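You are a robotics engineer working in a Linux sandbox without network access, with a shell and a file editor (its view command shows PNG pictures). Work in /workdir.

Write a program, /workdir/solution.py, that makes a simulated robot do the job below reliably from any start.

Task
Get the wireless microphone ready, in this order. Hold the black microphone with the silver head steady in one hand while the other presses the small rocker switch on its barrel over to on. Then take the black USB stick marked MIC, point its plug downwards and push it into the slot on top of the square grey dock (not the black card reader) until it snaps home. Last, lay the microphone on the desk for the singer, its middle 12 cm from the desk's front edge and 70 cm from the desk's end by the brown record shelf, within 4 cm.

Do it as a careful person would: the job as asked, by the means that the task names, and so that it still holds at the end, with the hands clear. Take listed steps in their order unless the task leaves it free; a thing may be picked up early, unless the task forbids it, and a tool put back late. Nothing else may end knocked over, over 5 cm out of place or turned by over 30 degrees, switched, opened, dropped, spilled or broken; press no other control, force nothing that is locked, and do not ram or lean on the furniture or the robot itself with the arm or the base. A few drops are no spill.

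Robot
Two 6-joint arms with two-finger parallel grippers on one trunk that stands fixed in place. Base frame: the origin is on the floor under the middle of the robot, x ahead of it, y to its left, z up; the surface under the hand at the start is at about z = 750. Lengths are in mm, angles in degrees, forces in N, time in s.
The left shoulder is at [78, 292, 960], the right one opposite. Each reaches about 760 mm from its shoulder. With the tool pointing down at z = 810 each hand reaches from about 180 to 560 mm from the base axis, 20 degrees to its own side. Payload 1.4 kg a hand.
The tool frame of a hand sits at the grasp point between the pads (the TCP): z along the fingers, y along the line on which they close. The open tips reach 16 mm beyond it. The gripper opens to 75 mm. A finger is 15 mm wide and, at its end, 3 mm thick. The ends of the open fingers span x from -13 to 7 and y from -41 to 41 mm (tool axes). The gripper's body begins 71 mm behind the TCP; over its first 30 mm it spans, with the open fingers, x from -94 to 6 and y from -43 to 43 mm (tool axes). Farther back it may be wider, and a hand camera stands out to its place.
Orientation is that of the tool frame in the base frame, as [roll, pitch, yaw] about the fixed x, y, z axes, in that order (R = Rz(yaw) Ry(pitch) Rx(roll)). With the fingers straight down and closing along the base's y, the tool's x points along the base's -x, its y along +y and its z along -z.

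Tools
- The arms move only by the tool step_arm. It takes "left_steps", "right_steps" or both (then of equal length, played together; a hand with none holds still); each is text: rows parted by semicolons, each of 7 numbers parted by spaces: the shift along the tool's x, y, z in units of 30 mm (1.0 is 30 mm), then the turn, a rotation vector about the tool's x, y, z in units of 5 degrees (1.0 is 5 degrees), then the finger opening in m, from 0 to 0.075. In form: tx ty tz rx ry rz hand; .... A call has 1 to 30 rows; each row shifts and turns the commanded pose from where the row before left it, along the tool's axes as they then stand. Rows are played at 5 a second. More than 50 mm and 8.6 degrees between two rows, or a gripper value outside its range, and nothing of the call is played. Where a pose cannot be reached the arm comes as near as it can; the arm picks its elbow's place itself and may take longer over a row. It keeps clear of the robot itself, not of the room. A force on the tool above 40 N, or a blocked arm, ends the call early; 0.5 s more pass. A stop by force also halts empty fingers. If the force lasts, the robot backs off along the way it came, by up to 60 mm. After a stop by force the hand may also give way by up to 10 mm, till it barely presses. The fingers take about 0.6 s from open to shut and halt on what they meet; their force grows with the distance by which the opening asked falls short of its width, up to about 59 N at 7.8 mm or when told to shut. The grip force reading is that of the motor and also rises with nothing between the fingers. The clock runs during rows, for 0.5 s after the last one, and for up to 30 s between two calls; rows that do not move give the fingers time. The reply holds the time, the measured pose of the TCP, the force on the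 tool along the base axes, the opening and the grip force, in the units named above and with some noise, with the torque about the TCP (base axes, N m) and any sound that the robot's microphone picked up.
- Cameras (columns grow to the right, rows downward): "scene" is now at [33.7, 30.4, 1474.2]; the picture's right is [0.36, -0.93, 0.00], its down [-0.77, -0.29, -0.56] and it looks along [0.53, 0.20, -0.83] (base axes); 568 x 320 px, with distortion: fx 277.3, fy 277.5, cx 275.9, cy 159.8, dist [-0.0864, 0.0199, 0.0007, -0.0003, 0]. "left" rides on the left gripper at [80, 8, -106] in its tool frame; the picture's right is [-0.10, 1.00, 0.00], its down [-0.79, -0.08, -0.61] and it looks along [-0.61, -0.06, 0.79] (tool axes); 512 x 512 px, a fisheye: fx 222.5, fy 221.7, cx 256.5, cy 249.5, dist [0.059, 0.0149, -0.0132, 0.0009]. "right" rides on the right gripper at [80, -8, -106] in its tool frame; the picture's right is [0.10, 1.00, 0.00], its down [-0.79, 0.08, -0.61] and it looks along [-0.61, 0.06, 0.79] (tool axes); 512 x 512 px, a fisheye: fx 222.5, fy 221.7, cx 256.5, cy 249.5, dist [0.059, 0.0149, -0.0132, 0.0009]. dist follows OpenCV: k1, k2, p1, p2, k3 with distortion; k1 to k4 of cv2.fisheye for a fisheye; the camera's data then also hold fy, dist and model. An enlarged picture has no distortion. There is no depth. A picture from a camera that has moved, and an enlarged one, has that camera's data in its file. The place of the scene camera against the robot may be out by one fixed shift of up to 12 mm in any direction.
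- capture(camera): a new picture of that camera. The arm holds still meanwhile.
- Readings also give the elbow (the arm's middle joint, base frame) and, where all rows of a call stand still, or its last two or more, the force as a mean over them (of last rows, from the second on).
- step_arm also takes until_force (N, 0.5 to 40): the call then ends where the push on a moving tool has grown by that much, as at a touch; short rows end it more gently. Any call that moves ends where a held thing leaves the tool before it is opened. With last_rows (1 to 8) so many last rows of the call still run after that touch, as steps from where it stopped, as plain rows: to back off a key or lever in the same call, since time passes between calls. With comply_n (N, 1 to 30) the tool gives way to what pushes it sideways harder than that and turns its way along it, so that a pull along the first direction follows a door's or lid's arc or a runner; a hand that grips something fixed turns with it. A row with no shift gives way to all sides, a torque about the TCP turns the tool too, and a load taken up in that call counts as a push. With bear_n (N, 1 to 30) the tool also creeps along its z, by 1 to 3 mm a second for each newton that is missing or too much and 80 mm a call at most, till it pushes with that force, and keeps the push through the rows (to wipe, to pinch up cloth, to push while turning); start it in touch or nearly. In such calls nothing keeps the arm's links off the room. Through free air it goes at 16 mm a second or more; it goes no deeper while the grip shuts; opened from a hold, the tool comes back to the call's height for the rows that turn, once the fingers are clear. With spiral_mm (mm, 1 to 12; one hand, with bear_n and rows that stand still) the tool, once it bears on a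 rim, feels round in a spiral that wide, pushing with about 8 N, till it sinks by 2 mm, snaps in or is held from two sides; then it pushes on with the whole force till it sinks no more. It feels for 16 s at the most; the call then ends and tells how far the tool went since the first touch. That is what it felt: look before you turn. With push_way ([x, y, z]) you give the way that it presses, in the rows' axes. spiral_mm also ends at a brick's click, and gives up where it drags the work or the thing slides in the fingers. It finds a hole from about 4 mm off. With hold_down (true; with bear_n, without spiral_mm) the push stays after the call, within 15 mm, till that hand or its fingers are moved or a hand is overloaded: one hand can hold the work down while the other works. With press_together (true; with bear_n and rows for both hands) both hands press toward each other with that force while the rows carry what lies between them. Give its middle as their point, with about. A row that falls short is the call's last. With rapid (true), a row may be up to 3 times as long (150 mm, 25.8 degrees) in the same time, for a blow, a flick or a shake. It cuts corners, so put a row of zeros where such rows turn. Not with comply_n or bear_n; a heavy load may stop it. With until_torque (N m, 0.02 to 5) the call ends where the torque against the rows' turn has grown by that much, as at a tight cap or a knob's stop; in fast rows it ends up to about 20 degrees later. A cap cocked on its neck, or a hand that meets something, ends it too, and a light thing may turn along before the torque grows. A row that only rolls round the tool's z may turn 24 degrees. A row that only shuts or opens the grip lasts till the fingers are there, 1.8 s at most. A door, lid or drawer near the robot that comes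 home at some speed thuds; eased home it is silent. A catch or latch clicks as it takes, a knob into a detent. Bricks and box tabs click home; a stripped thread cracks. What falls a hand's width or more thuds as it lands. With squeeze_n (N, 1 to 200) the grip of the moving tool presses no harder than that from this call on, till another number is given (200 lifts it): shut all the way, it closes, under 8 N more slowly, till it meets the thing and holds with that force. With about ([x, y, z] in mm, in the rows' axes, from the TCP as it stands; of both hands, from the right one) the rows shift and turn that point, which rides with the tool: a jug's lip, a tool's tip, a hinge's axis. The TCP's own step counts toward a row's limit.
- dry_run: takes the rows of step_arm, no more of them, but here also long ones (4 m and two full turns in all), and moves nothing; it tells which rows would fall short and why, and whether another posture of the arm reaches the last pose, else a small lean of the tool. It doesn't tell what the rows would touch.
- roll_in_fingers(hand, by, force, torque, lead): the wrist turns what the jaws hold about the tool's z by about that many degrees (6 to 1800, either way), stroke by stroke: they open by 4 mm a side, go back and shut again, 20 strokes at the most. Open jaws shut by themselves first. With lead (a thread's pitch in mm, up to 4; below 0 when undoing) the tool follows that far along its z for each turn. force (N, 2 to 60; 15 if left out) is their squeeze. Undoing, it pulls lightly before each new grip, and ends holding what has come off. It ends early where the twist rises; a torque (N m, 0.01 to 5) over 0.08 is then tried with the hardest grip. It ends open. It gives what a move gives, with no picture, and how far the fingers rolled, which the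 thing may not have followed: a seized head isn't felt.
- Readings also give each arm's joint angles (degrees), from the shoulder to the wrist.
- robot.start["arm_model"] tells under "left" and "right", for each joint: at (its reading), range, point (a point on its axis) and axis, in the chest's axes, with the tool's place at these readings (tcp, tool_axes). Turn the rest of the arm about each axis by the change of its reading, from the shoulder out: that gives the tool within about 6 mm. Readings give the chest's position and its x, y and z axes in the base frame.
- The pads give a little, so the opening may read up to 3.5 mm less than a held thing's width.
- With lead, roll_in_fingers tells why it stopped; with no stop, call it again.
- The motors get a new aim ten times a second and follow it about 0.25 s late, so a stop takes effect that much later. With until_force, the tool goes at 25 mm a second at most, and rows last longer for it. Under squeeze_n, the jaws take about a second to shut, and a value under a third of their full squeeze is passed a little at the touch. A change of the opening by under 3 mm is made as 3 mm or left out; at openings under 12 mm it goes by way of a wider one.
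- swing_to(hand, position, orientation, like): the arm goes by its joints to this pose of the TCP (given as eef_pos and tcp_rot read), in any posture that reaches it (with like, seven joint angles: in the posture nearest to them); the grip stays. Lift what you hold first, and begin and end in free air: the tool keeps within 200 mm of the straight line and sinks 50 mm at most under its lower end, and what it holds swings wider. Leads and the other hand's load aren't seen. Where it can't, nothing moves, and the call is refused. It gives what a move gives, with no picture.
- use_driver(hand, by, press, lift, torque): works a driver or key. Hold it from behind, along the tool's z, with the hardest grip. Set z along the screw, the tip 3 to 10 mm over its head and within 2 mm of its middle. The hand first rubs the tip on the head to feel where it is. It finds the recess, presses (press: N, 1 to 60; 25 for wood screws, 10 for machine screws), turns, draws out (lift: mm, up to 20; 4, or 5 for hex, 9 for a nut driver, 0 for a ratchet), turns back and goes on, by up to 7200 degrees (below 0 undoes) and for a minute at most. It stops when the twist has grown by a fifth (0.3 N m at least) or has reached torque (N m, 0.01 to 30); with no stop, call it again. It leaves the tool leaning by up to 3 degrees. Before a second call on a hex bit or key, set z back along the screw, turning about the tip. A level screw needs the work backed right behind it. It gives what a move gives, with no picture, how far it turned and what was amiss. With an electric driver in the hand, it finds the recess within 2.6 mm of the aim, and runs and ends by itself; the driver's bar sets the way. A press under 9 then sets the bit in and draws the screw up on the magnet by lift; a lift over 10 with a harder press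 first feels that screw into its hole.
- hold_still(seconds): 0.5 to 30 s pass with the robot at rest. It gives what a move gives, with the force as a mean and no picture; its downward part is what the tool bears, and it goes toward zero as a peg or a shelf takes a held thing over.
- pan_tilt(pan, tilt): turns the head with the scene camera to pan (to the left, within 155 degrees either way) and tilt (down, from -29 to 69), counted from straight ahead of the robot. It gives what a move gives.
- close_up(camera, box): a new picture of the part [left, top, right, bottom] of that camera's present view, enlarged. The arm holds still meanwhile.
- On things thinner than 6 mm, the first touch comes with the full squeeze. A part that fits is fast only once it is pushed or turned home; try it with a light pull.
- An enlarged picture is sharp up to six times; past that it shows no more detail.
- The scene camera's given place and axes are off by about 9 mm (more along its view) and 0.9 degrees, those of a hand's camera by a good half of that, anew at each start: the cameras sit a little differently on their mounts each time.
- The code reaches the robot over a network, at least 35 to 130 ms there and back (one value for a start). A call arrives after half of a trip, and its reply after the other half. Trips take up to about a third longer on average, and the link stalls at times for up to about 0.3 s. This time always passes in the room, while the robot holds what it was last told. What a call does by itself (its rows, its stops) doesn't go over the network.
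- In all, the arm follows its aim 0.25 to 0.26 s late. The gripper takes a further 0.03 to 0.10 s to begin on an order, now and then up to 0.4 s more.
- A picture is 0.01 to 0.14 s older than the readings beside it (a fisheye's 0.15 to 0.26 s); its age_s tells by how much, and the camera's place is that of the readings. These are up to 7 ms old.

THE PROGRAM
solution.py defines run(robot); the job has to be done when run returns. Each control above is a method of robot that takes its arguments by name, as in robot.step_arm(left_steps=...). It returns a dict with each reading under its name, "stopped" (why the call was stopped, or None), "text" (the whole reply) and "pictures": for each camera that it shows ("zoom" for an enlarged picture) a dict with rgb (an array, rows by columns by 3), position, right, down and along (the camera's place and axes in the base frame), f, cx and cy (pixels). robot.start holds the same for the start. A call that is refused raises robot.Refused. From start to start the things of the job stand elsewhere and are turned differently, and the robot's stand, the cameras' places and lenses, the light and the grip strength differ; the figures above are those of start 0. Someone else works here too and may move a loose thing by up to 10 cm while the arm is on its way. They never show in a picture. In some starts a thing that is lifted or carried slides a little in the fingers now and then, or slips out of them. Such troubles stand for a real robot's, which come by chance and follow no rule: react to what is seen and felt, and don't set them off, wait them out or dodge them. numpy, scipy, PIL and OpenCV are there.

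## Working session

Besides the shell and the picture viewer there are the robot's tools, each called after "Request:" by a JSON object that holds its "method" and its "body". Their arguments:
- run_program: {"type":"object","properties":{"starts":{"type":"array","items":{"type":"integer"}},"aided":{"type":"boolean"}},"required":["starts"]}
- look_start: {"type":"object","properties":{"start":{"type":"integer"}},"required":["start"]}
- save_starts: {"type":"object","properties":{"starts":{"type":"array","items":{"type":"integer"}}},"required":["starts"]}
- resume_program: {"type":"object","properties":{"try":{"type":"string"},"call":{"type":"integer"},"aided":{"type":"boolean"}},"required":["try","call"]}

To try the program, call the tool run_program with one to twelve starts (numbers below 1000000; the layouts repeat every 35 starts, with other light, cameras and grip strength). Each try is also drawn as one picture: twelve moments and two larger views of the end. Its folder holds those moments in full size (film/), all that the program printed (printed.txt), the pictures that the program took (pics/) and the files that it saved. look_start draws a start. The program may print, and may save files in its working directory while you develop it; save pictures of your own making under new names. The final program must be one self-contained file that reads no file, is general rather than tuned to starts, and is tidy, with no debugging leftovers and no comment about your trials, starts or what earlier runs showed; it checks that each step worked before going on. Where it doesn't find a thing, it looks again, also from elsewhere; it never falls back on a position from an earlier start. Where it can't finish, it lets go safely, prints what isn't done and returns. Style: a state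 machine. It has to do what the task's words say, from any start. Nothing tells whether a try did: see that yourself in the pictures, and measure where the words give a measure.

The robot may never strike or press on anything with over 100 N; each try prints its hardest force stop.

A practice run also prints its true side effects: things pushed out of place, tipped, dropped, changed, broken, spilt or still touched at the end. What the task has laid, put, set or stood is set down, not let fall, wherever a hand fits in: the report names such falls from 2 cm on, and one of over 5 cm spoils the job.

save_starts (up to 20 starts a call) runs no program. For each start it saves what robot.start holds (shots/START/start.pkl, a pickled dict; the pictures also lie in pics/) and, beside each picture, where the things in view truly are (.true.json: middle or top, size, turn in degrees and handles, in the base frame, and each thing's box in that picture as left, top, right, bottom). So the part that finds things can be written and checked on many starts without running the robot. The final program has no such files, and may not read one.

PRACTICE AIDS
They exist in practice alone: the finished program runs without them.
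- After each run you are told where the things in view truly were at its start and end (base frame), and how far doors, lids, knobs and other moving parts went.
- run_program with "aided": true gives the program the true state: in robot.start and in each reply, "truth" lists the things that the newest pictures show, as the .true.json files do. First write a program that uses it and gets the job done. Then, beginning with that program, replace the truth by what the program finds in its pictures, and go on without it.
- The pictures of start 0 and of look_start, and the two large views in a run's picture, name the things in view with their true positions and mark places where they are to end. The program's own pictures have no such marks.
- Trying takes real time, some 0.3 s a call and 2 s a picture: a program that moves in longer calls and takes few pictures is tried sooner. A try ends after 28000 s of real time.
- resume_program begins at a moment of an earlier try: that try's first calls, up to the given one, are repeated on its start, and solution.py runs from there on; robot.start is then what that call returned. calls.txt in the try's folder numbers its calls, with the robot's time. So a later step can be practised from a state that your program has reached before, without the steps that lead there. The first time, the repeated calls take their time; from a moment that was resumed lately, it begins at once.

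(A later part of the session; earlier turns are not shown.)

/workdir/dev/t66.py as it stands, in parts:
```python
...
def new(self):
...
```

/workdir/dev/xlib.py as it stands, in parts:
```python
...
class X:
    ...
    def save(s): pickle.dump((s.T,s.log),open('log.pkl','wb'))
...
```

View /workdir/runs/100_start201/film.png

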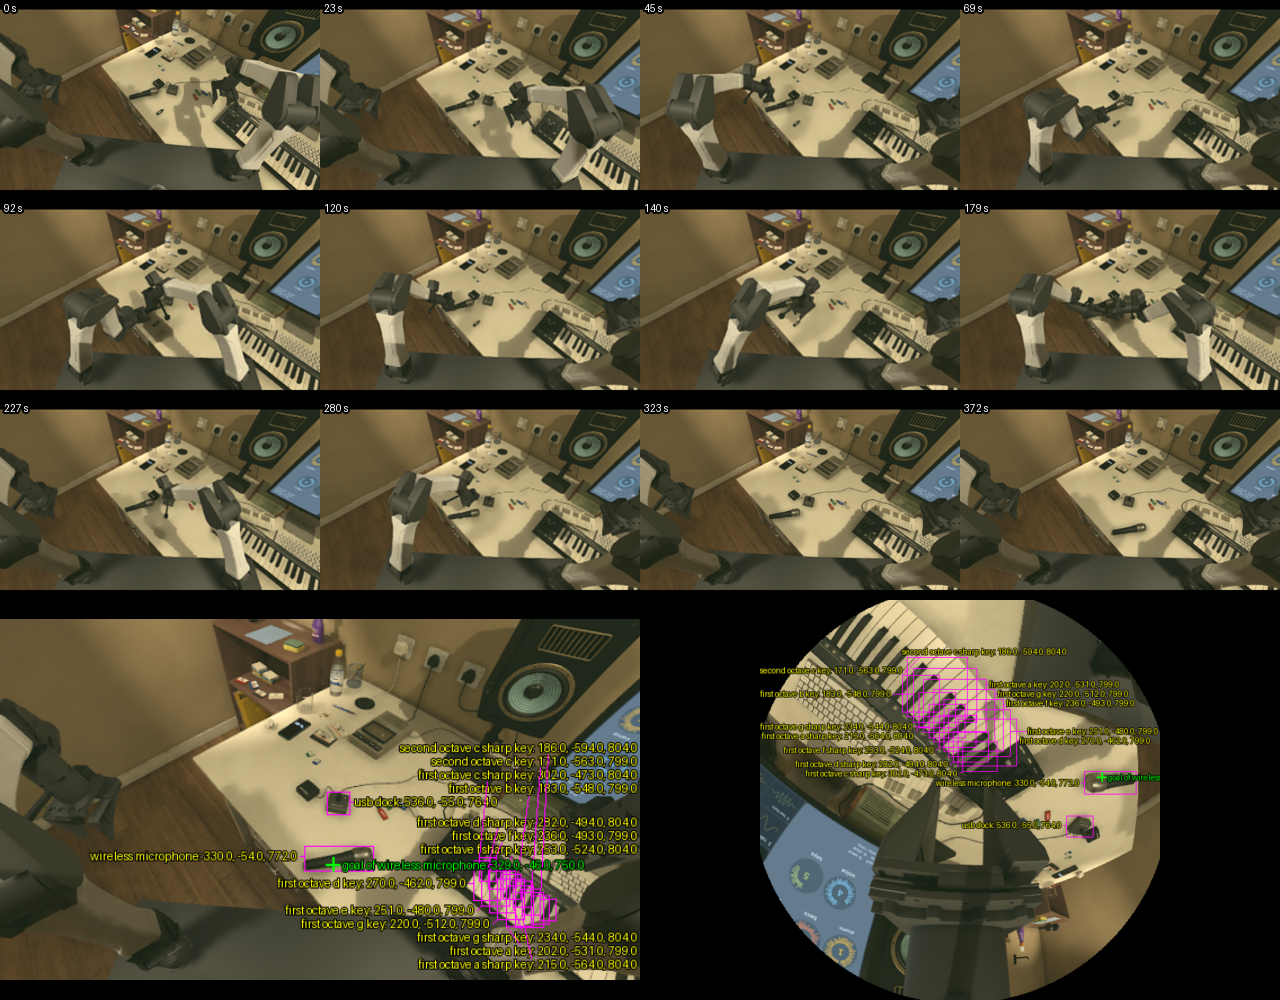

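```bash
cd /workdir && cat src/p5_plans.py
```

```text
# ---------------------------------------------------------------- choosing poses

SINGERS_PLACE = np.array([700.0, 120.0, 0.0])  # from the desk's corner by the shelf
SHADE = 280  # how far ahead the robot's own shadow lies on the desk
PARKED = {side: leaning(-UP, -AHEAD, 0, np.zeros(3), np.array(place))
          for side, place in (("left", (250, 470, 1030)), ("right", (230, -500, 1030)))}


def optimise(merit, low, high, draws=250):
    """The values between low and high with the best merit, by random draws that close in; and that merit."""
    dice = np.random.default_rng(0)
    low, high = np.array(low, float), np.array(high, float)
    best, top = None, -np.inf
    for width, count in ((None, draws), (0.25, 150), (0.1, 150), (0.04, 150)):
        for _ in range(count):
            values = np.clip(dice.normal(best, width * (high - low)), low, high) if width else dice.uniform(low, high)
            value = merit(*values)
            if value > top:
                best, top = values, value
    return best, top


def backdrop(lens, points, desk, obstacles):
    """How far the lines of sight past these points keep from all that is not bare, lit desk."""
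    sight = unit(points - lens)
    behind = points + sight * ((DESK - points[:, 2]) / np.minimum(sight[:, 2], -0.3))[:, None]
    lines = np.linspace(points, behind, 5)[1:].reshape(-1, 3)
    return min(Balls(lines, np.zeros(len(lines))).gap(obstacles), desk.margin(behind).min(), behind[:, 0].min() - SHADE,
               300 * (-sight[:, 2].max() - 0.45))


def plan_gauging(side, swing, desk, obstacles):
    """Where a hand's camera has the bare desk behind the open fingers."""
    fingers = np.array([(0, y, z) for y in (-40, 40) for z in (16, -10)])

    def tool(x, y):
        place = np.array([x, y, DESK + 70])
        return leaning(-UP, heading(bearing(SHOULDERS[side] - place) + swing), 0, TIP, place)

    def merit(x, y):
        pose = tool(x, y)
        return min(3 * room_for(side, 66, obstacles, pose), backdrop(pose @ LENS, pose @ fingers, desk, obstacles))

    return tool(*optimise(merit, (280, -300), (560, 300))[0])


def mic_grip(lean, along):
    """The tool across the barrel and leant toward its tail, with the tips below the axis."""
    return leaning(-UP, -AHEAD, lean, TIP, np.array([along + lean / 3, 0, -14.0]))


def neck_grip(lean):
    """The same between the switch and the head, and so shallow that the hand can tilt about the barrel."""
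    return leaning(-UP, -AHEAD, lean, TIP, np.array([-3 + lean / 5, 0, -8 - lean / 10]))


def lifted(mic):
    """Just off the desk; the head is held higher, as it sags."""
    return mic.moved(40 * UP, -8 * np.cross(UP, mic.R[:, 0]))


def plan_rest(thing, obstacles):
    """A place near a thing's own with room to lay it down."""
    places = [thing.place.moved((x, y, 0)) for x in range(-30, 31, 10) for y in range(-30, 31, 10)]
    return max(places, key=lambda place: min(thing.body.at(place).gap(obstacles), 25) - thing.place.gap_to(place)[0] / 4)


def plan_laying(mic, grip, place, desk, obstacles):
    """How the microphone is best turned at a place."""

    def laid(yaw):
        return mic.moved((place - mic.p) * [1, 1, 0], yaw * UP)

    def merit(yaw):
        body = MIC_BODY.at(laid(yaw))
        room = min(room_for("left", 60, obstacles, laid(yaw) @ grip.inv()), body.gap(obstacles), desk.margin(body.centres).min())
        return min(room, 20) - abs(yaw) / 20

    return laid(max(range(-60, 91, 5), key=merit))


def plan_press(mic, hold, desk, obstacles):
    """Where the left hand offers the microphone, and the right hand's pose on the end of its switch."""
    left, right = hand_body(32).at(hold.inv()), hand_body(3)

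    def poses(x, y, yaw, roll, twist, tilt, lean):
        offered = lifted(mic.moved((x, y, 0), yaw * UP) @ Pose(R=turn((roll - roll_of(mic)) * AHEAD)))
        return offered, offered @ Pose(PRESS_POINT, turn(tilt * LEFT)) @ leaning(-UP, heading(twist - 90), lean, FINGER_END, np.zeros(3))

    def merit(*values):
        offered, tool = poses(*values)
        reach = min(slack("left", offered @ hold.inv()), slack("right", tool, tool.moved(60 * UP)))
        if reach < 0:
            return reach - 100
        body = MIC_BODY.at(offered)
        way = body + MIC_BODY.at(mic.line_to(offered, np.hypot(*values[:2]) / 1.9 + 1, 90)[0])
        room = min(reach, left.at(offered).gap(right.at(tool)) + 1, right.at(tool).gap(obstacles), left.at(offered).height(),
                   way.gap(obstacles) + 15 - min(5, MIC_BODY.at(mic).gap(obstacles)), desk.margin(body.centres).min())
        behind = body.at(Pose(40 * unit(offered.p - tool @ LENS))).gap(obstacles)
        return min(room, 16) + min(behind, 15) / 5 - np.sum(np.abs(values) / (80, 80, 20, 10, 10, 8, 3))

    return poses(*optimise(merit, (-200, -200, -35, -20, -30, 0, -8), (80, 80, 35, 25, 30, 45, 30), 800)[0])


SEATED = Pose(15 * UP, np.column_stack([-UP, -AHEAD, LEFT]))  # the stick in the dock
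PLUG = 27 * AHEAD
PAD = np.array([-3.0, 0.0, 11.5])
STAND_OFF = 45  # from where the right hand closes in on the offered stick
STEEP = 55  # the least lean at which a hand that points along the stick can take it off the desk


def tail_grip(side, lean):
    """The tool on the stick's tail, pointing to the plug and leant toward the side that a roll would turn up."""
    return Pose(R=turn(-side * AHEAD)) @ leaning(AHEAD, UP, lean, PAD, np.array([-13.0, 0, 0]))


def desk_grip(roll, camera, lean, along):
    """The tool across the stick as it lies, with its camera toward the plug (+1) or the tail (-1)."""
    low = 9.5 if roll % 180 else 4.5
    grip = leaning(-UP, camera * AHEAD, lean, TIP, np.array([along, 0, -low]))
    return Pose(R=turn(-roll * AHEAD)) @ grip.moved(max(0.0, -low - (grip @ HEEL)[2]) * UP)


def room_for(side, opening, obstacles, tool, lift=70):
    """The least of the joints' slack and the hand's clearances, at a pose and above it."""
    reach = slack(side, tool, tool.moved(lift * UP))
    if reach < 0:
        return reach - 100
    hand = hand_body(opening).at(tool)
    return min(reach, hand.gap(obstacles), hand.height() + 12)


CORNERS = [(x, y, 0) for x in (-1, 1) for y in (-1, 1)]
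HALF_CORNERS = [(x, y / 2, 0) for x, y, _ in CORNERS]  # less tilt across the slot, where room is short


def entering(corner, share, plug):
    """The stick with its plug at a place on the dock, tipped by a share of the tilt that makes a corner of the plug lead."""
    R = turn(np.cross(UP, corner) * 14 * share) @ SEATED.R
    return Pose(plug - R @ PLUG, R)


def upright(plug):
    return entering(CORNERS[0], 0, plug)


def corner_room(dock, corner, grip, obstacles):
    """The room for the right hand while this corner leads; its camera has to look down on the dock."""
    tool = entering(corner, 1, 0 * UP) @ grip
    return min(room_for("right", 20, obstacles, dock @ tool, 15), ((tool @ LENS)[2] - 25) / 2)


def plan_corner(dock, hold, drift, tried, obstacles):
    """The corner that is to lead. The arm drags the plug more surely away from its shoulder; but the dock is dragged
    along, and should not drift farther."""
    wanted = (2 * heading(bearing(dock.p - SHOULDERS["right"])) - drift / 6) @ dock.R
    rooms = {corner: corner_room(dock, corner, hold.inv(), obstacles) for corner in CORNERS}
    if max(rooms.values()) < 5:
        rooms.update({corner: corner_room(dock, corner, hold.inv(), obstacles) for corner in HALF_CORNERS})
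    roomy = [corner for corner, room in rooms.items() if room >= min(5, max(rooms.values()))]
    return max(roomy, key=lambda corner: min(rooms[corner], 8) + wanted @ corner - 1.5 * tried.count(corner))


def plan_insertion(dock, obstacles, up):
    """For each side of the stick, the right hand's best lean toward it, best first. The side that is up is taken
    straight off the desk."""
    plans = []
    for side in (0, 90, 180, -90):
        for lean in (STEEP,) if side == up else range(20, 56, 5):
            grip = tail_grip(side, lean)
            tipped = max(corner_room(dock, corner, grip, obstacles) for corner in CORNERS)
            room = min(room_for("right", 20, obstacles, dock @ SEATED @ grip, 60), tipped + 2)
            plans.append((min(room, 20) - abs(lean - 30) / 4, side, lean))
    return sorted(plans, reverse=True)


def plan_handover(left_grip, right_grip, desk, obstacles):
    """Where the left hand offers the stick to the right one."""
    left, right = hand_body(20).at(left_grip), hand_body(54).at(right_grip)
    hands = left + right + right.at(Pose(-STAND_OFF * right_grip.R[:, 2])) + STICK_BODY
    tips = np.array([(0, y, z) for y in (-30, 30) for z in (16, -STAND_OFF)])

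    def offered(x, y, height, yaw, pitch, roll):
        return flat((x, y, DESK + height), yaw) @ Pose(R=turn(pitch * LEFT) @ turn(roll * AHEAD))

    def merit(*values):
        stick = offered(*values)
        tool = stick @ right_grip
        reach = min(slack("left", stick @ left_grip), slack("right", tool, tool.moved(-STAND_OFF * tool.R[:, 2])))
        if reach < 0:
            return reach - 100
        body = hands.at(stick)
        room = min(reach, body.gap(obstacles) - 10, body.height() - 5, desk.margin(stick.p) / 3)
        sight = backdrop(stick @ left_grip @ LENS, tool @ tips, desk, obstacles)
        return min(room, 10) + min(room, 20) / 3 + min(sight, 25) / 3 - values[2] / 20

    return offered(*optimise(merit, (300, -150, 25, -30, 0, -60), (500, 100, 110, 130, 75, 60), 1500)[0])


def plan_waiting(hold, desk, obstacles):
    """Where the right hand holds the stick low over the desk, well to the right of what the head has to see."""

    def tool(x, y, lean):
        plug = np.array([x, y, DESK + 45])
        return leaning(-UP, heading(bearing(SHOULDERS["right"] - plug)), lean, hold @ PLUG, plug)

    def merit(x, y, lean):
        pose = tool(x, y, lean)
        room = min(room_for("right", 20, obstacles, pose), STICK_BODY.at(pose @ hold).gap(obstacles) - 15, desk.margin(pose.p) - 50)
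        return min(room, 12) - max(y + 280, 0) / 15 - x / 100

    return tool(*optimise(merit, (290, -400, 0), (460, -100, 35))[0])


def plan_putting_down(near, hold, desk, obstacles):
    """The right hand, leant as far as the desk lets it, with the plug or its fingers on the desk."""

    def tool(x, y, yaw):
        pose = leaning(-UP, heading(yaw), -38, HEEL, np.array([x, y, DESK]))
        return pose.moved(max(0.0, DESK - 4 - (pose @ hold @ PLUG)[2]) * UP)

    def merit(*values):
        pose = tool(*values)
        stick = pose @ hold
        room = min(room_for("right", 40, obstacles, pose), STICK_BODY.at(stick).gap(obstacles) - 20, desk.margin(stick.p) - 50)
        return min(room, 10) - near.gap_to(stick)[0] / 40

    return tool(*optimise(merit, (260, -350, -90), (520, 50, 150), 500)[0])


def plan_move(stick, side, grip, wanted, desk, obstacles):
    """Where one hand should lay the stick for a wanted (side, grip) to take it; and the room that this leaves."""

    def laid(x, y, yaw):
        return stick_lying((x, y), yaw, round(roll_of(stick) / 90) * 90)

    def merit(*values):
        pose = laid(*values)
        room = min(room_for(side, 40, obstacles, pose @ grip), room_for(wanted[0], 40, obstacles, pose @ wanted[1]),
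                   STICK_BODY.at(pose).gap(obstacles) - 20, desk.margin(pose.p) - 50)
        return min(room, 18) - np.dot(stick.gap_to(pose), (1 / 40, 1 / 30))

    values, top = optimise(merit, (*(stick.p[:2] - 200), -180), (*(stick.p[:2] + 200), 180), 800)
    return top, laid(*values)
```

```bash
cd /workdir && sed -n 1,330p src/p6_job.py
```

```text
# ---------------------------------------------------------------- the job

HEAD_POSES = (3, 54), (-10, 50), (14, 58)
PRESS_AIMS = (0, 0.5), (3, 0), (-1, 2), (1.5, -1.5)  # along and across the switch
PRESSING_GAP = 3  # if the lower fingertip misses the end of the switch, the other one lands on it
LEAST_LIKENESS, SURE_LIKENESS = 0.7, 0.82
MOST_ROLL, STROKE = 30, 36  # how far the left hand can tilt with the microphone, in the air and on the desk
MOST_SETBACKS = 12


class Job:
    """The state machine: each state is a method that does its step, checks it and names the next state."""

    def __init__(self, robot):
        self.link = Link(robot)
        self.left, self.right = Arm(self.link, "left"), Arm(self.link, "right")
        self.mic = Thing("microphone", MIC, MIC_BODY)
        self.stick = Thing("MIC stick", STICK, STICK_BODY)
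        self.dock = Thing("dock", DOCK, DOCK_BODY)
        self.desk = self.goal = self.right_grip = self.press = self.dock_home = None
        self.clutter, self.corners, self.homes, self.strays = Balls(), [], {}, []
        self.switched = self.waiting = self.plugged = self.laid = False
        self.setbacks = self.blind_looks = self.roll = self.rollings = self.presses = 0
        self.levelings = self.tidyings = self.layings = 0
        self.laying_bias = np.zeros(3)

    # ---- helpers

    def obstacles(self, *but):
        """All that is in the way, but for these things and arms and what the arms hold."""
        but += tuple(arm.thing for arm in but if isinstance(arm, Arm))
        parts = [part for part in (self.mic, self.stick, self.dock, self.left, self.right) if part not in but]
        return sum((part.balls() for part in parts), self.clutter + CHEST)

    def park(self, arm):
        if arm.reading.gap_to(PARKED[arm.side])[0] > 20:
            arm.travel(PARKED[arm.side].moved(arm.shift, arm.turn), self.obstacles(arm))

    def retreat(self, arm):
        """Takes an empty hand out of whatever it was doing."""
        arm.lead[:] = 0
        if arm.pose.p[2] < DESK + 200:
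            with suppress(Setback):
                if arm.opening > 3:
                    arm.fingers(max(arm.asked_opening, min(arm.opening + 25, 75)))
                arm.move(arm.pose.moved(-30 * arm.pose.R[:, 2] + 35 * UP), within=20, tries=2)
        arm.forget_bearings()
        with suppress(Setback):
            self.park(arm)

    def find(self, thing, finder, whole, places, margin):
        """Looks closely at one place after the other; gives the view that shows the thing."""
        best, shown = LEAST_LIKENESS, None
        for place in places:
            view = View(self.link.enlarge("scene", whole, place[None], margin))
            pose, score = finder(view, place)
            say("find", thing.name, place, round(score, 2), pose and (pose.p, round(bearing(pose.R[:, 0])), round(roll_of(pose))))
            if score > best:
                thing.place, best, shown = pose, score, view
            if best > SURE_LIKENESS:
                break
        if not shown:
            self.blind_looks += 1
            raise Setback(f"the {thing.name} is not in sight")
        return shown

    def find_strays(self, whole, desk):
        """Notes where the coloured sticks around the dock lie, as its cord can turn them. Gives those that it has turned."""
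        strays = []
        for name, place in zip(("red stick", "green stick", "blue stick"), desk.coloured(self.dock.place.p)):
            pose, score = find_coloured_stick(View(self.link.enlarge("scene", whole, place[None], 40)), place)
            say("coloured", name, place, round(score, 2), pose.p, round(bearing(pose.R[:, 0])))
            if score > LEAST_LIKENESS and not self.plugged:
                self.homes[name] = pose
            elif score > 0.55 and self.plugged and name in self.homes:
                shift, by = pose.gap_to(self.homes[name])
                if 25 < by < 120 and shift < 50:
                    strays.append(Thing(name, COLOURED_STICK, place=pose))
        return strays

    def approach(self, arm, thing, goal, opening, height=30):
        """Brings the fingertips down to a pose by a thing on the desk, with two looks at it on the way."""
        arm.asked_opening = opening
        arm.travel(goal.moved((height + 45) * UP), self.obstacles(arm))
        arm.sight(thing, 50, 4)
        arm.move(goal.moved(height * UP), tries=2)
        arm.sight(thing, 12, 1)
        arm.move(goal.moved(18 * UP), step=10, tries=2)
        arm.touch_down(goal)
        say("touched", arm.shift, arm.turn, arm.pose @ TIP - goal @ TIP)

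    def pick(self, arm, thing, grip, opening, widths, height=30):
        self.approach(arm, thing, thing.pose @ grip, opening, height)
        arm.fingers(0)
        if not widths[0] < arm.opening < widths[1]:
            raise Setback(f"the {arm.side} hand has missed the {thing.name}")
        arm.take(thing)

    def set_down(self, arm, place, opening):
        """The desk takes the weight before the fingers open, and they open a little at first: round things roll."""
        goal = place @ arm.grip.inv()
        arm.move(goal.moved(10 * UP), step=6, tries=2)
        arm.move(goal, step=3, within=3, tries=2)
        resting = arm.joints(goal)
        arm.send([tool_at(arm.side, resting + share * (arm.lead + arm.burden(resting))) for share in np.linspace(1, 0, 5)])
        arm.way[:] = arm.lead[:] = 0
        arm.thing.place = place
        arm.release(arm.opening + 4)
        arm.fingers(opening)
        arm.move(arm.pose.moved(70 * UP), within=15)

    def put_back(self, arm):
        place = plan_rest(arm.thing, self.obstacles(arm))
        raised = (lifted(place) if arm.thing is self.mic else place).moved(12 * UP)
        arm.move(arm.pose.moved(12 * UP), step=6, tries=1)
        arm.travel(raised @ arm.grip.inv(), self.obstacles(arm))
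        self.set_down(arm, place, 60 if arm.thing is self.mic else 40)
        self.park(arm)

    def put_stick_down(self):
        """From the grip on its tail: the plug meets the desk first, and the stick pivots flat."""
        right, stick = self.right, self.stick
        tool = plan_putting_down(stick.place, right.hold, self.desk, self.obstacles(right))
        right.travel(tool.moved(35 * UP), self.obstacles(right))
        right.grip = right.hold
        self.set_down(right, tool @ right.hold, 40)
        right.forget_bearings()
        self.park(right)

    def see_switch(self, doubt, twist, span):
        """The right hand takes its bearings from the held microphone, which can pivot in the pads, and from its switch.
        Tells how well the switch fits as off and as on."""
        left, right, mic = self.left, self.right, self.mic
        seen = right.observe(mic, doubt, twist, right.covers())
        left.hold = Pose(PAD, turn(mic.pose.way_to(seen)[1] @ left.pose.R * LEFT)) @ Pose(-PAD) @ left.hold
        right.adopt(seen, mic.pose)
        view = right.look((mic.pose @ (SWITCH - 8 * UP))[None], 30)
        view.boost(mic.pose @ SWITCH)
        (off, off_fit), (on, on_fit) = (find_switch(view, mic.pose, state, right.covers(), span) for state in (SWITCH_OFF, SWITCH_ON))
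        if max(on_fit, off_fit) > (0.66 if span else 0.55):
            seen = on if on_fit > off_fit else off
            left.hold = left.hold @ Pose(R=turn(roll_of(mic.pose.inv() @ seen) * AHEAD))
            right.shift += mic.pose @ SWITCH - seen @ SWITCH
        return off_fit, on_fit

    def over_switch(self, height):
        aside = PRESS_AIMS[self.presses % len(PRESS_AIMS)]
        return self.press.moved(self.mic.pose @ (PRESS_POINT + (*aside, height)) - self.press @ FINGER_END)

    def plug_in_dock(self):
        return self.dock.pose.inv() @ (self.stick.pose @ PLUG)

    def bear_down(self, steps):
        """Leads the stick through poses on the dock, each with a push into it; a more upright one, if the dock lies aslant."""
        right = self.right
        push = right.push(right.hold @ PLUG, -unit(self.dock.pose.R[:, 2] + UP))
        right.follow([right.joints(self.dock.pose @ stick @ right.hold.inv()) for stick, _ in steps], [force * push for _, force in steps])
        say("plug", self.plug_in_dock(), SEATED.way_to(self.dock.pose.inv() @ self.stick.pose)[1], right.shift)

    def see_plug(self, doubt=8, twist=1):
        """Where the plug is against the slot. The light dock gives way to it, so any change is put down to the dock."""
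        self.dock.place = self.right.observe(self.dock, doubt, twist, self.right.covers())
        say("seen", self.plug_in_dock())
        return self.plug_in_dock()

    def see_depth(self):
        """How deep the upright plug is. The camera then looks too flatly at the dock to tell how that is turned."""
        axes = self.dock.place.R
        depth = -self.see_plug(12, 1.5)[2]
        self.dock.place = Pose(self.dock.place.p, axes)
        return depth

    # ---- states

    def clear_hands(self):
        for arm in (self.right, self.left):
            if arm.pose.p[2] < DESK + 200:
                arm.move(arm.pose.moved((-30, 0, 70)), within=20)
            self.park(arm)
        return self.survey

    def survey(self):
        pan, tilt = HEAD_POSES[self.blind_looks % len(HEAD_POSES)]
        self.link.call("pan_tilt", pan=pan, tilt=tilt)
        self.link.call("hold_still", seconds=0.6)
        whole = View(self.link.call("capture", camera="scene")["pictures"]["scene"])
        desk = Desk(whole, self.desk and self.desk.corner)
        if not self.right.thing:
            view = self.find(self.mic, find_mic, whole, desk.spots(180, 34, 3, self.mic.place), 100)
            self.roll = switch_roll(view, self.mic.place)
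            say("roll", self.roll)
            if not self.desk:
                self.goal = desk.corner @ (SINGERS_PLACE * magnification(view, self.mic.place))
                say("scale", magnification(view, self.mic.place))
        if not self.plugged:
            self.find(self.dock, find_dock, whole, desk.spots(70, 70, 7, self.dock.place, grey=True), 70)
        if self.right.thing:
            return self.aim_stick
        if not self.plugged:
            self.find(self.stick, find_stick, whole, desk.spots(50, 18, 8, self.stick.place), 40)
        due = self.tidyings < 4 and not self.layings if self.plugged else not self.desk
        self.strays = self.find_strays(whole, desk) if due else []
        self.desk, self.clutter = desk, desk.clutter(self.mic.balls() + self.dock.balls() + self.stick.balls())
        say("goal", self.goal)
        if self.plugged:
            return self.turn_back if self.strays else self.check_place
        if not self.switched:
            return self.gauge_cameras
        return self.level_dock if self.dock.pose.R[2, 2] < 0.97 and self.levelings < 2 else self.take_stick

    def gauge_cameras(self):
        for arm in (self.right, self.left):
            if arm.lens_shift is None:
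                errors, arm.asked_opening = [], 66
                for swing in (0, 35, -35):
                    arm.travel(plan_gauging(arm.side, swing, self.desk, self.obstacles(arm)), self.obstacles(arm))
                    errors.append(arm.camera_error())
                    if errors[-1][0] > 0.85:
                        break
                _, arm.lens_shift = max(errors, key=lambda error: error[0])
                self.park(arm)
        return self.roll_mic if abs(self.roll) > MOST_ROLL and self.rollings < 6 else self.take_mic

    def take_mic(self):
        left, mic, obstacles = self.left, self.mic, self.obstacles(self.mic, self.left)
        along, best_lean, widths = (-15, 15, (29, 39)) if self.plugged else (-53, 45, (29.5, 33.4))  # the barrel tapers
        grips = [(room_for("left", 60, obstacles, mic.pose @ mic_grip(lean, along)), lean) for lean in (45, 30, 15, 0)]
        room, lean = max(grips, key=lambda item: min(item[0], 10) - abs(item[1] - best_lean) / 30)
        say("mic grips", grips)
        if room < 0:
            raise Setback("the left hand does not reach the microphone")
        self.pick(left, mic, mic_grip(lean, along), 60, widths, 65)
        left.move(lifted(mic.place) @ left.grip.inv(), step=6, tries=3)
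        return self.lay_mic if self.plugged else self.offer_mic

    def roll_mic(self):
        """A microphone that has slipped can lie with its switch turned away. The hand tilts to and fro about the barrel,
        shut one way and loose the other: let free, it would roll off."""
        left, mic, obstacles = self.left, self.mic, self.obstacles(self.mic, self.left)

        def tilted(angle, grip):
            return mic.place @ Pose(R=turn(angle * AHEAD)) @ grip

        grip = neck_grip(max((0, 15, 30, 45), key=lambda lean: min(12, *(
            room_for("left", 60, obstacles, tilted(angle, neck_grip(lean))) for angle in (0, STROKE))) - lean / 15))
        self.pick(left, mic, grip, 60, (31, 41), 65)
        loose, strokes = left.opening + 5, int(abs(self.roll) / STROKE) + 1
        roll = -self.roll / strokes
        self.rollings += 1
        left.release(0)
        for outward in (True, False) * strokes:
            shut = outward == (roll > 0)
            left.fingers(0 if shut else loose)
            if left.opening < 28:
                raise Setback("the left hand has lost the microphone")
            shares = np.linspace(0, 1, 8)[1:]
            left.follow([left.joints(tilted(abs(roll) * (share if outward else 1 - share), grip).moved(shut * 30 * share * (1 - share) * UP))
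                         for share in shares])
            left.move(tilted(abs(roll) * outward, grip), step=3, within=2.5, tries=2)
            tr(self, f"stroke {outward} {shut}")
        left.fingers(loose)
        left.fingers(60)
        left.move(left.pose.moved(70 * UP), within=15)
        self.park(left)
        return self.survey

    def offer_mic(self):
        left, right = self.left, self.right
        left.hold = left.grip @ Pose(R=turn(np.clip(self.roll, -MOST_ROLL, MOST_ROLL) * AHEAD))
        offered, self.press = plan_press(self.mic.place, left.hold, self.desk, self.obstacles(left, right))
        left.move(offered @ left.hold.inv(), step=12, tries=3)
        left.relax()
        right.asked_opening = PRESSING_GAP
        right.travel(self.press.moved(60 * UP), self.obstacles(right))
        right.sight(self.mic, 70, 5)
        off_fit, on_fit = self.see_switch(25, 3, 32)
        self.switched = on_fit > max(off_fit + 0.2, LEAST_LIKENESS)
        return self.return_mic if self.switched else self.press_switch

    def press_switch(self):
        left, right = self.left, self.right
        for doubt, height, span in ((20, 25, 24), (10, 9, 0)):
            right.move(self.over_switch(height), step=6, tries=3)
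            self.see_switch(doubt, doubt / 8, span)
        right.trim(FINGER_END, self.over_switch(6) @ FINGER_END, 1.2, tries=4)
        say("tip", self.mic.pose.inv() @ (right.pose @ FINGER_END) - PRESS_POINT)
        self.link.sounds = ""
        right.follow([right.joints(self.over_switch(height)) for height in (4, 2, 0, -1)])
        holding, touching = joints_for("left", left.aim), joints_for("right", right.aim)

        def squeeze(*pushes):
            """Both hands share the push. It goes into the switch and toward its end, which both help to tip it."""
            forces = [self.mic.pose.R @ (along, 0, -into) for into, along in pushes]
            self.link.play({right: [tool_at("right", touching + right.push(FINGER_END, force)) for force in forces],
                            left: [tool_at("left", holding - left.push(left.hold @ PRESS_POINT, force)) for force in forces]})

        for push in (0.8, 0.2), (1.4, 0.5), (1.9, 0.8), (2.4, 1.2), (2.8, 1.8), (3.0, 2.6):
            squeeze(push, push)
            if "click" in self.link.sounds:
                break
        tr(self, f"pressed {push}", "right")
        squeeze(np.divide(push, 2), (0, 0))
        right.move(self.over_switch(40), step=8, tries=2)
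        off_fit, on_fit = self.see_switch(25, 7, 24)
        self.switched = on_fit > off_fit + (0 if "click" in self.link.sounds else 0.2)
        self.presses += 1
        if not self.switched and self.presses % len(PRESS_AIMS) == 0:
            raise Setback("the switch has not gone over")
        return self.return_mic if self.switched else self.press_switch

    def return_mic(self):
        left, right = self.left, self.right
        right.move(right.pose.moved(50 * UP), within=15)
        right.forget_bearings()
        self.park(right)
        self.put_back(left)
        return self.survey

    def level_dock(self):
        """A dock that lies aslant on something would rock under the plug: two fingers hook its high side and draw it off."""
        right, dock = self.right, self.dock
        downhill = unit(dock.pose.R[:, 2] * [1, 1, 0])

        def hook(behind, height):
            return leaning(-UP, downhill, 48, TIP, dock.pose.p * [1, 1, 0] - behind * downhill + (DESK + height) * UP)

        self.levelings += 1
        right.asked_opening = 26
```

```bash
cd /workdir && sed -n 331,610p src/p6_job.py
```

```text
        if room_for("right", 26, self.obstacles(right, dock), hook(68, 38)) < 0:
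            return self.take_stick
        right.travel(hook(35, 125), self.obstacles(right))
        right.sight(dock, 50, 5)
        right.move(hook(55, 75), tries=2)
        right.sight(dock, 12, 1.5)
        right.move(hook(68, 38), step=6, tries=2)
        right.move(hook(18, 33), step=3, tries=1)
        self.retreat(right)
        return self.survey

    def take_stick(self):
        stick, obstacles = self.stick, self.obstacles(self.stick, self.left, self.right)
        up = round(roll_of(stick.pose) / 90) * 90
        up = 180 if up == -180 else up
        widths = (4, 12) if up % 180 else (14, 22)
        _, side, lean = plan_insertion(self.dock.pose, obstacles, up)[0]
        self.right_grip = tail_grip(side, lean)
        taker, grip = (self.right, desk_grip(up, 1, STEEP - 90, -5)) if side == up else (self.left, desk_grip(up, -1, 5, 4))
        say("insertion", _, side, lean, "room", room_for(taker.side, 40, obstacles, stick.pose @ grip))
        if room_for(taker.side, 40, obstacles, stick.pose @ grip) > 8:
            self.pick(taker, stick, grip, 40, widths)
            taker.move(taker.pose.moved(30 * UP), step=10, within=8)
            return self.aim_stick if taker is self.right else self.hand_over
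        moves = []
        for arm in (self.left, self.right):
            for camera in (-1, 1):
                room, hold = max(((room_for(arm.side, 40, obstacles, stick.pose @ hold) - lean / 9, hold) for lean in (0, 15, 30)
                                  for hold in [desk_grip(up, camera, lean, -6)]), key=lambda item: item[0])
                if room > 0:
                    merit, pose = plan_move(stick.pose, arm.side, hold, (taker.side, grip), self.desk, obstacles)
                    moves.append((min(room, merit), arm, hold, pose))
        if not moves:
            raise Setback("neither hand reaches the MIC stick")
        _, arm, hold, pose = max(moves, key=lambda move: move[0])
        say("move stick", _, arm.side, stick.pose.way_to(pose))
        self.pick(arm, stick, hold, 40, widths)
        arm.move(arm.pose.moved(15 * UP), step=8, within=6)
        arm.travel(pose.moved(15 * UP) @ arm.grip.inv(), self.obstacles(arm))
        self.set_down(arm, pose, 40)
        self.park(arm)
        return self.survey

    def hand_over(self):
        """The left hand offers the stick, and the right one closes in on its tail."""
        left, right, stick = self.left, self.right, self.stick
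        left.forget_bearings()
        right.forget_bearings()
        left.gauge_hold(8)
        for _ in range(3):
            planned = left.hold
            offered = plan_handover(planned.inv(), self.right_grip, self.desk, self.obstacles(left, right))
            left.travel(offered @ planned.inv(), self.obstacles(left))
            left.relax()
            left.gauge_hold(6)
            if planned.gap_to(left.hold)[1] < 8:
                break
        else:
            raise Setback("the MIC stick keeps turning in the left hand")
        right.asked_opening = 54
        goal = stick.pose @ self.right_grip
        right.travel(goal.moved(-STAND_OFF * goal.R[:, 2]), self.obstacles(right))
        if not (left.guide(right, 31) or left.guide(right, 45)):
            raise Setback("the hands do not see each other")
        for back, doubt in ((25, 14), (6, 9)):
            right.move(goal.moved(-back * goal.R[:, 2]), step=8, within=2.5, tries=3)
            left.guide(right, doubt)
        right.move(goal, step=8, within=2.5, tries=3)
        right.fingers(0)
        if right.opening < 4:
            raise Setback("the right hand has missed the MIC stick")
        right.take(stick)
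        left.release(40)
        left.move(left.pose.moved(-60 * left.pose.R[:, 2]), within=15)
        self.park(left)
        return self.aim_stick

    def aim_stick(self):
        right, dock = self.right, self.dock
        self.dock_home = self.dock_home or dock.place
        right.travel(plan_gauging("right", 0, self.desk, self.obstacles(right)), self.obstacles(right))
        right.gauge_hold(10)
        right.travel(dock.pose @ SEATED.moved(67 * UP) @ right.hold.inv(), self.obstacles(right))
        right.sight(dock, 50, 5)
        right.move(dock.pose @ SEATED.moved(37 * UP) @ right.hold.inv(), step=8, tries=2)
        right.sight(dock, 12, 1.5)
        right.gauge_hold(6)
        return self.enter_slot

    def enter_slot(self):
        """A corner of the tilted plug is drawn over the dock till it drops into the slot."""
        right, dock = self.right, self.dock
        corner = plan_corner(right.reading @ right.pose.inv() @ dock.pose, right.hold, dock.pose.p - self.dock_home.p, self.corners,
                             self.obstacles(right, dock))
        say("corners", np.array(corner), "drift", self.dock_home.way_to(dock.pose))
        self.corners.append(corner)
        way = np.sign(corner)
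        start = way * (-4, -3, 0)
        right.move(dock.pose @ entering(corner, 1, start + 9 * UP) @ right.hold.inv(), step=5, within=3, tries=2)
        right.gauge_hold(3)
        right.sight(dock, 8, 1)
        say("seen", self.plug_in_dock())
        if np.linalg.norm((self.plug_in_dock() - start)[:2]) > 2:
            right.move(dock.pose @ entering(corner, 1, start + 7 * UP) @ right.hold.inv(), step=3, tries=1)
            self.see_plug()
        untouched = dock.pose
        self.bear_down([(entering(corner, 1, start + height * UP), force) for height, force in ((5, 0), (3, 0), (2, 0.1), (1, 0.5), (0, 0.8))])
        top, last = -9, 99
        for drag in range(7):
            plug = self.see_plug()
            sinking, last = 2.6 < plug[2] < last - 0.7, plug[2]
            top = max(top, 2.3 if sinking else plug[2])
            caught = plug[2] < max(top - 1.9, -1.5) and np.all(np.abs(plug[:2]) + min(plug[2], 0) < (2.8, 1.8))
            spent = drag == 6 or (plug * way).max() > 4.5 or np.any(np.greater(untouched.gap_to(dock.pose), (14, 11)))
            if caught and (spent or plug[2] < -1.5 or plug[0] * way[0] > -0.75):
                return self.straighten
            if spent:
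                return self.withdraw_plug
            pull = (way * min(2 + 2 * drag, 9) + np.clip(-plug, -6, 6) * (1, 1, 0)) * (0.2 if sinking else 1)
            self.bear_down([(entering(corner, 1, plug + share * pull - 2.5 * UP), 1 + 0.1 * drag) for share in (0.4, 0.7, 0.85, 1)])

    def withdraw_plug(self):
        right = self.right
        right.move(right.pose.moved(-(12 - self.plug_in_dock()[2]) * self.stick.pose.R[:, 0]), step=3, tries=3)
        if len(self.corners) % 6 == 0:
            raise Setback("the plug does not go into the slot")
        self.see_plug(15, 2)
        if len(self.corners) % 2:
            return self.enter_slot
        right.move(right.pose.moved(30 * UP), within=10)
        return self.aim_stick

    def straighten(self):
        """The corner is kept against the slot's walls while the stick comes upright and sinks."""
        corner, place = self.corners[-1], self.plug_in_dock()
        for shares in np.linspace(11 / 12, 0, 12).reshape(3, 4):
            place[2] = self.plug_in_dock()[2] - 1
            self.bear_down([(entering(corner, share, place + 3 * share * np.sign(corner)), 1.3) for share in shares])
        self.bear_down([(upright(self.plug_in_dock()), force) for force in (2, 2.5, 3)])
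        depth = self.see_depth()
        say("upright", self.plug_in_dock())
        return self.push_home if depth > 2 else self.withdraw_plug

    def push_home(self):
        """Each push rises and falls within one call, so that the soft arm is never left straining."""
        self.link.sounds = ""
        stick = upright(self.plug_in_dock())
        for peak in (11, 14, 17, 20, 24, 28, 32):
            with suppress(Setback):
                self.bear_down([(stick, 2 + share * (peak - 2)) for share in (0.25, 0.5, 0.7, 0.85, 1, 1, 0.7, 0.4, 0.15, 0)])
            if "snap" in self.link.sounds or peak == 14 and self.see_depth() < 6:
                break
        with suppress(Setback):
            self.bear_down([(upright(self.plug_in_dock()), force) for force in (1, 0.5)])
        return self.restore_dock if "snap" in self.link.sounds else self.withdraw_plug

    def restore_dock(self):
        """A dock that the plug has dragged far is slid back by the stick, as far as there is room."""
        right, dock = self.right, self.dock
        shift, by = dock.pose.way_to(self.dock_home)
        say("dock off by", shift, by)
        if np.hypot(*shift[:2]) > 35 or abs(by[2]) > 20:
            obstacles = self.obstacles(right, dock)
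            seat, grip = upright(self.plug_in_dock()), right.hold.inv()
            with suppress(Setback):
                for place in dock.pose.line_to(dock.pose.moved(0.7 * shift * (1, 1, 0), 0.7 * by * UP), 8, 5):
                    if room_for("right", 20, obstacles, place @ seat @ grip, 0) < 0:
                        break
                    dock.place = place
                    self.bear_down([(seat, 0.5)])
        return self.leave_stick

    def leave_stick(self):
        right = self.right
        self.plugged, self.stick.place = True, self.dock.pose @ SEATED
        with suppress(Setback):
            right.relax()
        right.release(36)
        right.move(right.pose.moved(-25 * right.pose.R[:, 2] + 45 * UP), step=8, within=15)
        right.forget_bearings()
        self.park(right)
        return self.survey

    def turn_back(self):
        """Pushes at the tail of a stick that the dock's cord has turned. Shut fingers cannot catch the cord."""
        right, stick = self.right, self.strays.pop()
        angle = np.clip(stick.place.way_to(self.homes[stick.name])[1][2], -45, 45)
        first, last = (stick.place @ (-20, aside, -4.5) for aside in (21 * np.sign(angle), 13 * np.sign(angle) - 0.6 * angle))
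        tools = [leaning(-UP, heading(bearing(SHOULDERS["right"] - first)), lean, TIP, first) for lean in range(20, 51, 5)]
        rooms = [room_for("right", 0, self.obstacles(right), tool) for tool in tools]
        say("turn back", stick.name, angle, np.round(rooms))
        if max(rooms) < 0:
            print(f"NOT done: turn the {stick.name} back, as it is out of reach")
            del self.homes[stick.name]
            return self.turn_back if self.strays else self.check_place
        self.tidyings += 1
        tool = tools[np.minimum(rooms, 12).argmax()]
        self.approach(right, stick, tool, 0)
        right.move(tool.moved(last - first + 2 * UP), step=3, within=3, tries=2)
        right.move(right.pose.moved(5 * unit(first - last) + 60 * UP), step=8, within=15)
        self.park(right)
        return self.survey

    def check_place(self):
        miss = (self.goal - self.mic.pose.p) * [1, 1, 0]
        say("miss", miss)
        self.laid = self.layings > 0 and np.linalg.norm(miss) < 8 + 4 * self.layings
        if self.laid or self.layings > 4:
            return None
        if self.layings > 1 and np.linalg.norm(miss) < 40:
            self.laying_bias += 0.7 * miss
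        return self.take_mic

    def lay_mic(self):
        left, obstacles = self.left, self.obstacles(self.left)
        place = plan_laying(self.mic.place, left.grip, self.goal + self.laying_bias, self.desk, obstacles)
        left.travel(lifted(place) @ left.grip.inv(), obstacles)
        self.set_down(left, place, 60)
        self.layings += 1
        self.park(left)
        return self.survey

    def recover(self):
        """Frees the hands and looks again. A stick in the right hand first waits low over the desk; the next time it
        is put down, to be taken anew."""
        left, right = self.left, self.right
        for arm in (right, left):
            if arm.emptied:
                arm.release(0)
            if not arm.thing:
                self.retreat(arm)
        if left.thing:
            self.put_back(left)
        if right.thing:
            self.waiting = not self.waiting and self.setbacks <= MOST_SETBACKS
            with suppress(Setback):
                right.move(right.pose.moved(30 * UP), within=20, tries=2)
            if self.waiting:
                right.travel(plan_waiting(right.hold, self.desk, self.obstacles(right)), self.obstacles(right))
                right.forget_bearings()
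            else:
                self.put_stick_down()
        return self.survey

    def let_go(self):
        """What the hands could not put back is set down where it is."""
        for arm in (self.right, self.left):
            if arm.thing and not arm.emptied:
                with suppress(Setback):
                    arm.move(arm.pose.moved(-(arm.thing.balls().height() + 2) * UP), step=5, tries=2)
            if arm.thing:
                with suppress(Setback):
                    arm.release(arm.opening + 4)
            self.retreat(arm)
        return self.survey

    def give_up(self):
        with suppress(Setback):
            self.recover()
        self.let_go()
        return None


def run(robot):
    job = Job(robot)
    state, in_a_row = job.clear_hands, 0
    while state:
        try:
            state, in_a_row = state(), 0
        except Setback as setback:
            print(f"{state.__name__}: {setback}")
            job.setbacks, in_a_row = job.setbacks + 1, in_a_row + 1
            state = job.give_up if job.setbacks > MOST_SETBACKS else job.let_go if in_a_row > 2 else job.recover
    for done, step in ((job.switched, "switch the microphone on"), (job.plugged, "plug the MIC stick into the dock"),
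                       (job.laid, "lay the microphone at the singer's place")):
        print("done:" if done else "NOT done:", step)
```

```bash
cd /workdir && cat > dev/ends.py <<'EOF'
"""ends.py RUN: for each try, the dock in the last scene picture, the last close-up of the microphone, and the snap in calls.txt."""
import sys, glob, json, os, re
import numpy as np, cv2
from PIL import Image, ImageDraw
tiles=[]
for R in sorted(glob.glob(f'/workdir/runs/{sys.argv[1]}_*')):
    zooms=sorted(glob.glob(R+'/pics/*_zoom.png'))
    scenes=sorted(glob.glob(R+'/pics/*_scene.png'))
    last=int(os.path.basename(scenes[-1])[:3])
    mic=[z for z in zooms if int(os.path.basename(z)[:3])>last][0]
    # the scene picture after plugging is followed by close-ups of the coloured sticks around the dock
    film=sorted(glob.glob(R+'/film/*.png'))[-1]
    f=Image.open(film).convert('RGB')
    w,h=f.size
    a=f.crop((int(w*.40),int(h*.30),int(w*.72),int(h*.80))).resize((320,280),Image.LANCZOS)
    b=Image.open(mic).convert('RGB'); b=b.resize((320,int(320*b.size[1]/b.size[0])))
    t=Image.new('RGB',(320,280+b.size[1] if False else 460)); t.paste(a,(0,0)); t.paste(b.crop((0,(b.size[1]-180)//2,320,(b.size[1]+180)//2)),(0,280))
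    ImageDraw.Draw(t).text((4,4),R.split('start')[-1],fill=(255,0,0))
    tiles.append(t)
cols=6
S=Image.new('RGB',(320*cols,460*((len(tiles)+cols-1)//cols)))
for i,t in enumerate(tiles): S.paste(t,(320*(i%cols),460*(i//cols)))
S.save('/workdir/dev/v.png')
EOF
python3 dev/ends.py 100; python3 -c "
from PIL import Image
print(Image.open('runs/100_start201/film/11_372s.png').size)"; grep -ci snap runs/100_*/calls.txt; head -5 runs/100_start201/calls.txt | cut -c1-200
```

```text
(640, 400)
runs/100_start197/calls.txt:0
runs/100_start198/calls.txt:0
runs/100_start199/calls.txt:0
runs/100_start200/calls.txt:0
runs/100_start201/calls.txt:0
runs/100_start202/calls.txt:0
runs/100_start203/calls.txt:0
runs/100_start204/calls.txt:0
runs/100_start205/calls.txt:0
runs/100_start206/calls.txt:0
runs/100_start207/calls.txt:0
runs/100_start208/calls.txt:0
1 0.8 s swing_to
2 3.0 s step_arm
3 6.3 s step_arm
4 7.1 s swing_to
5 8.8 s step_arm
```

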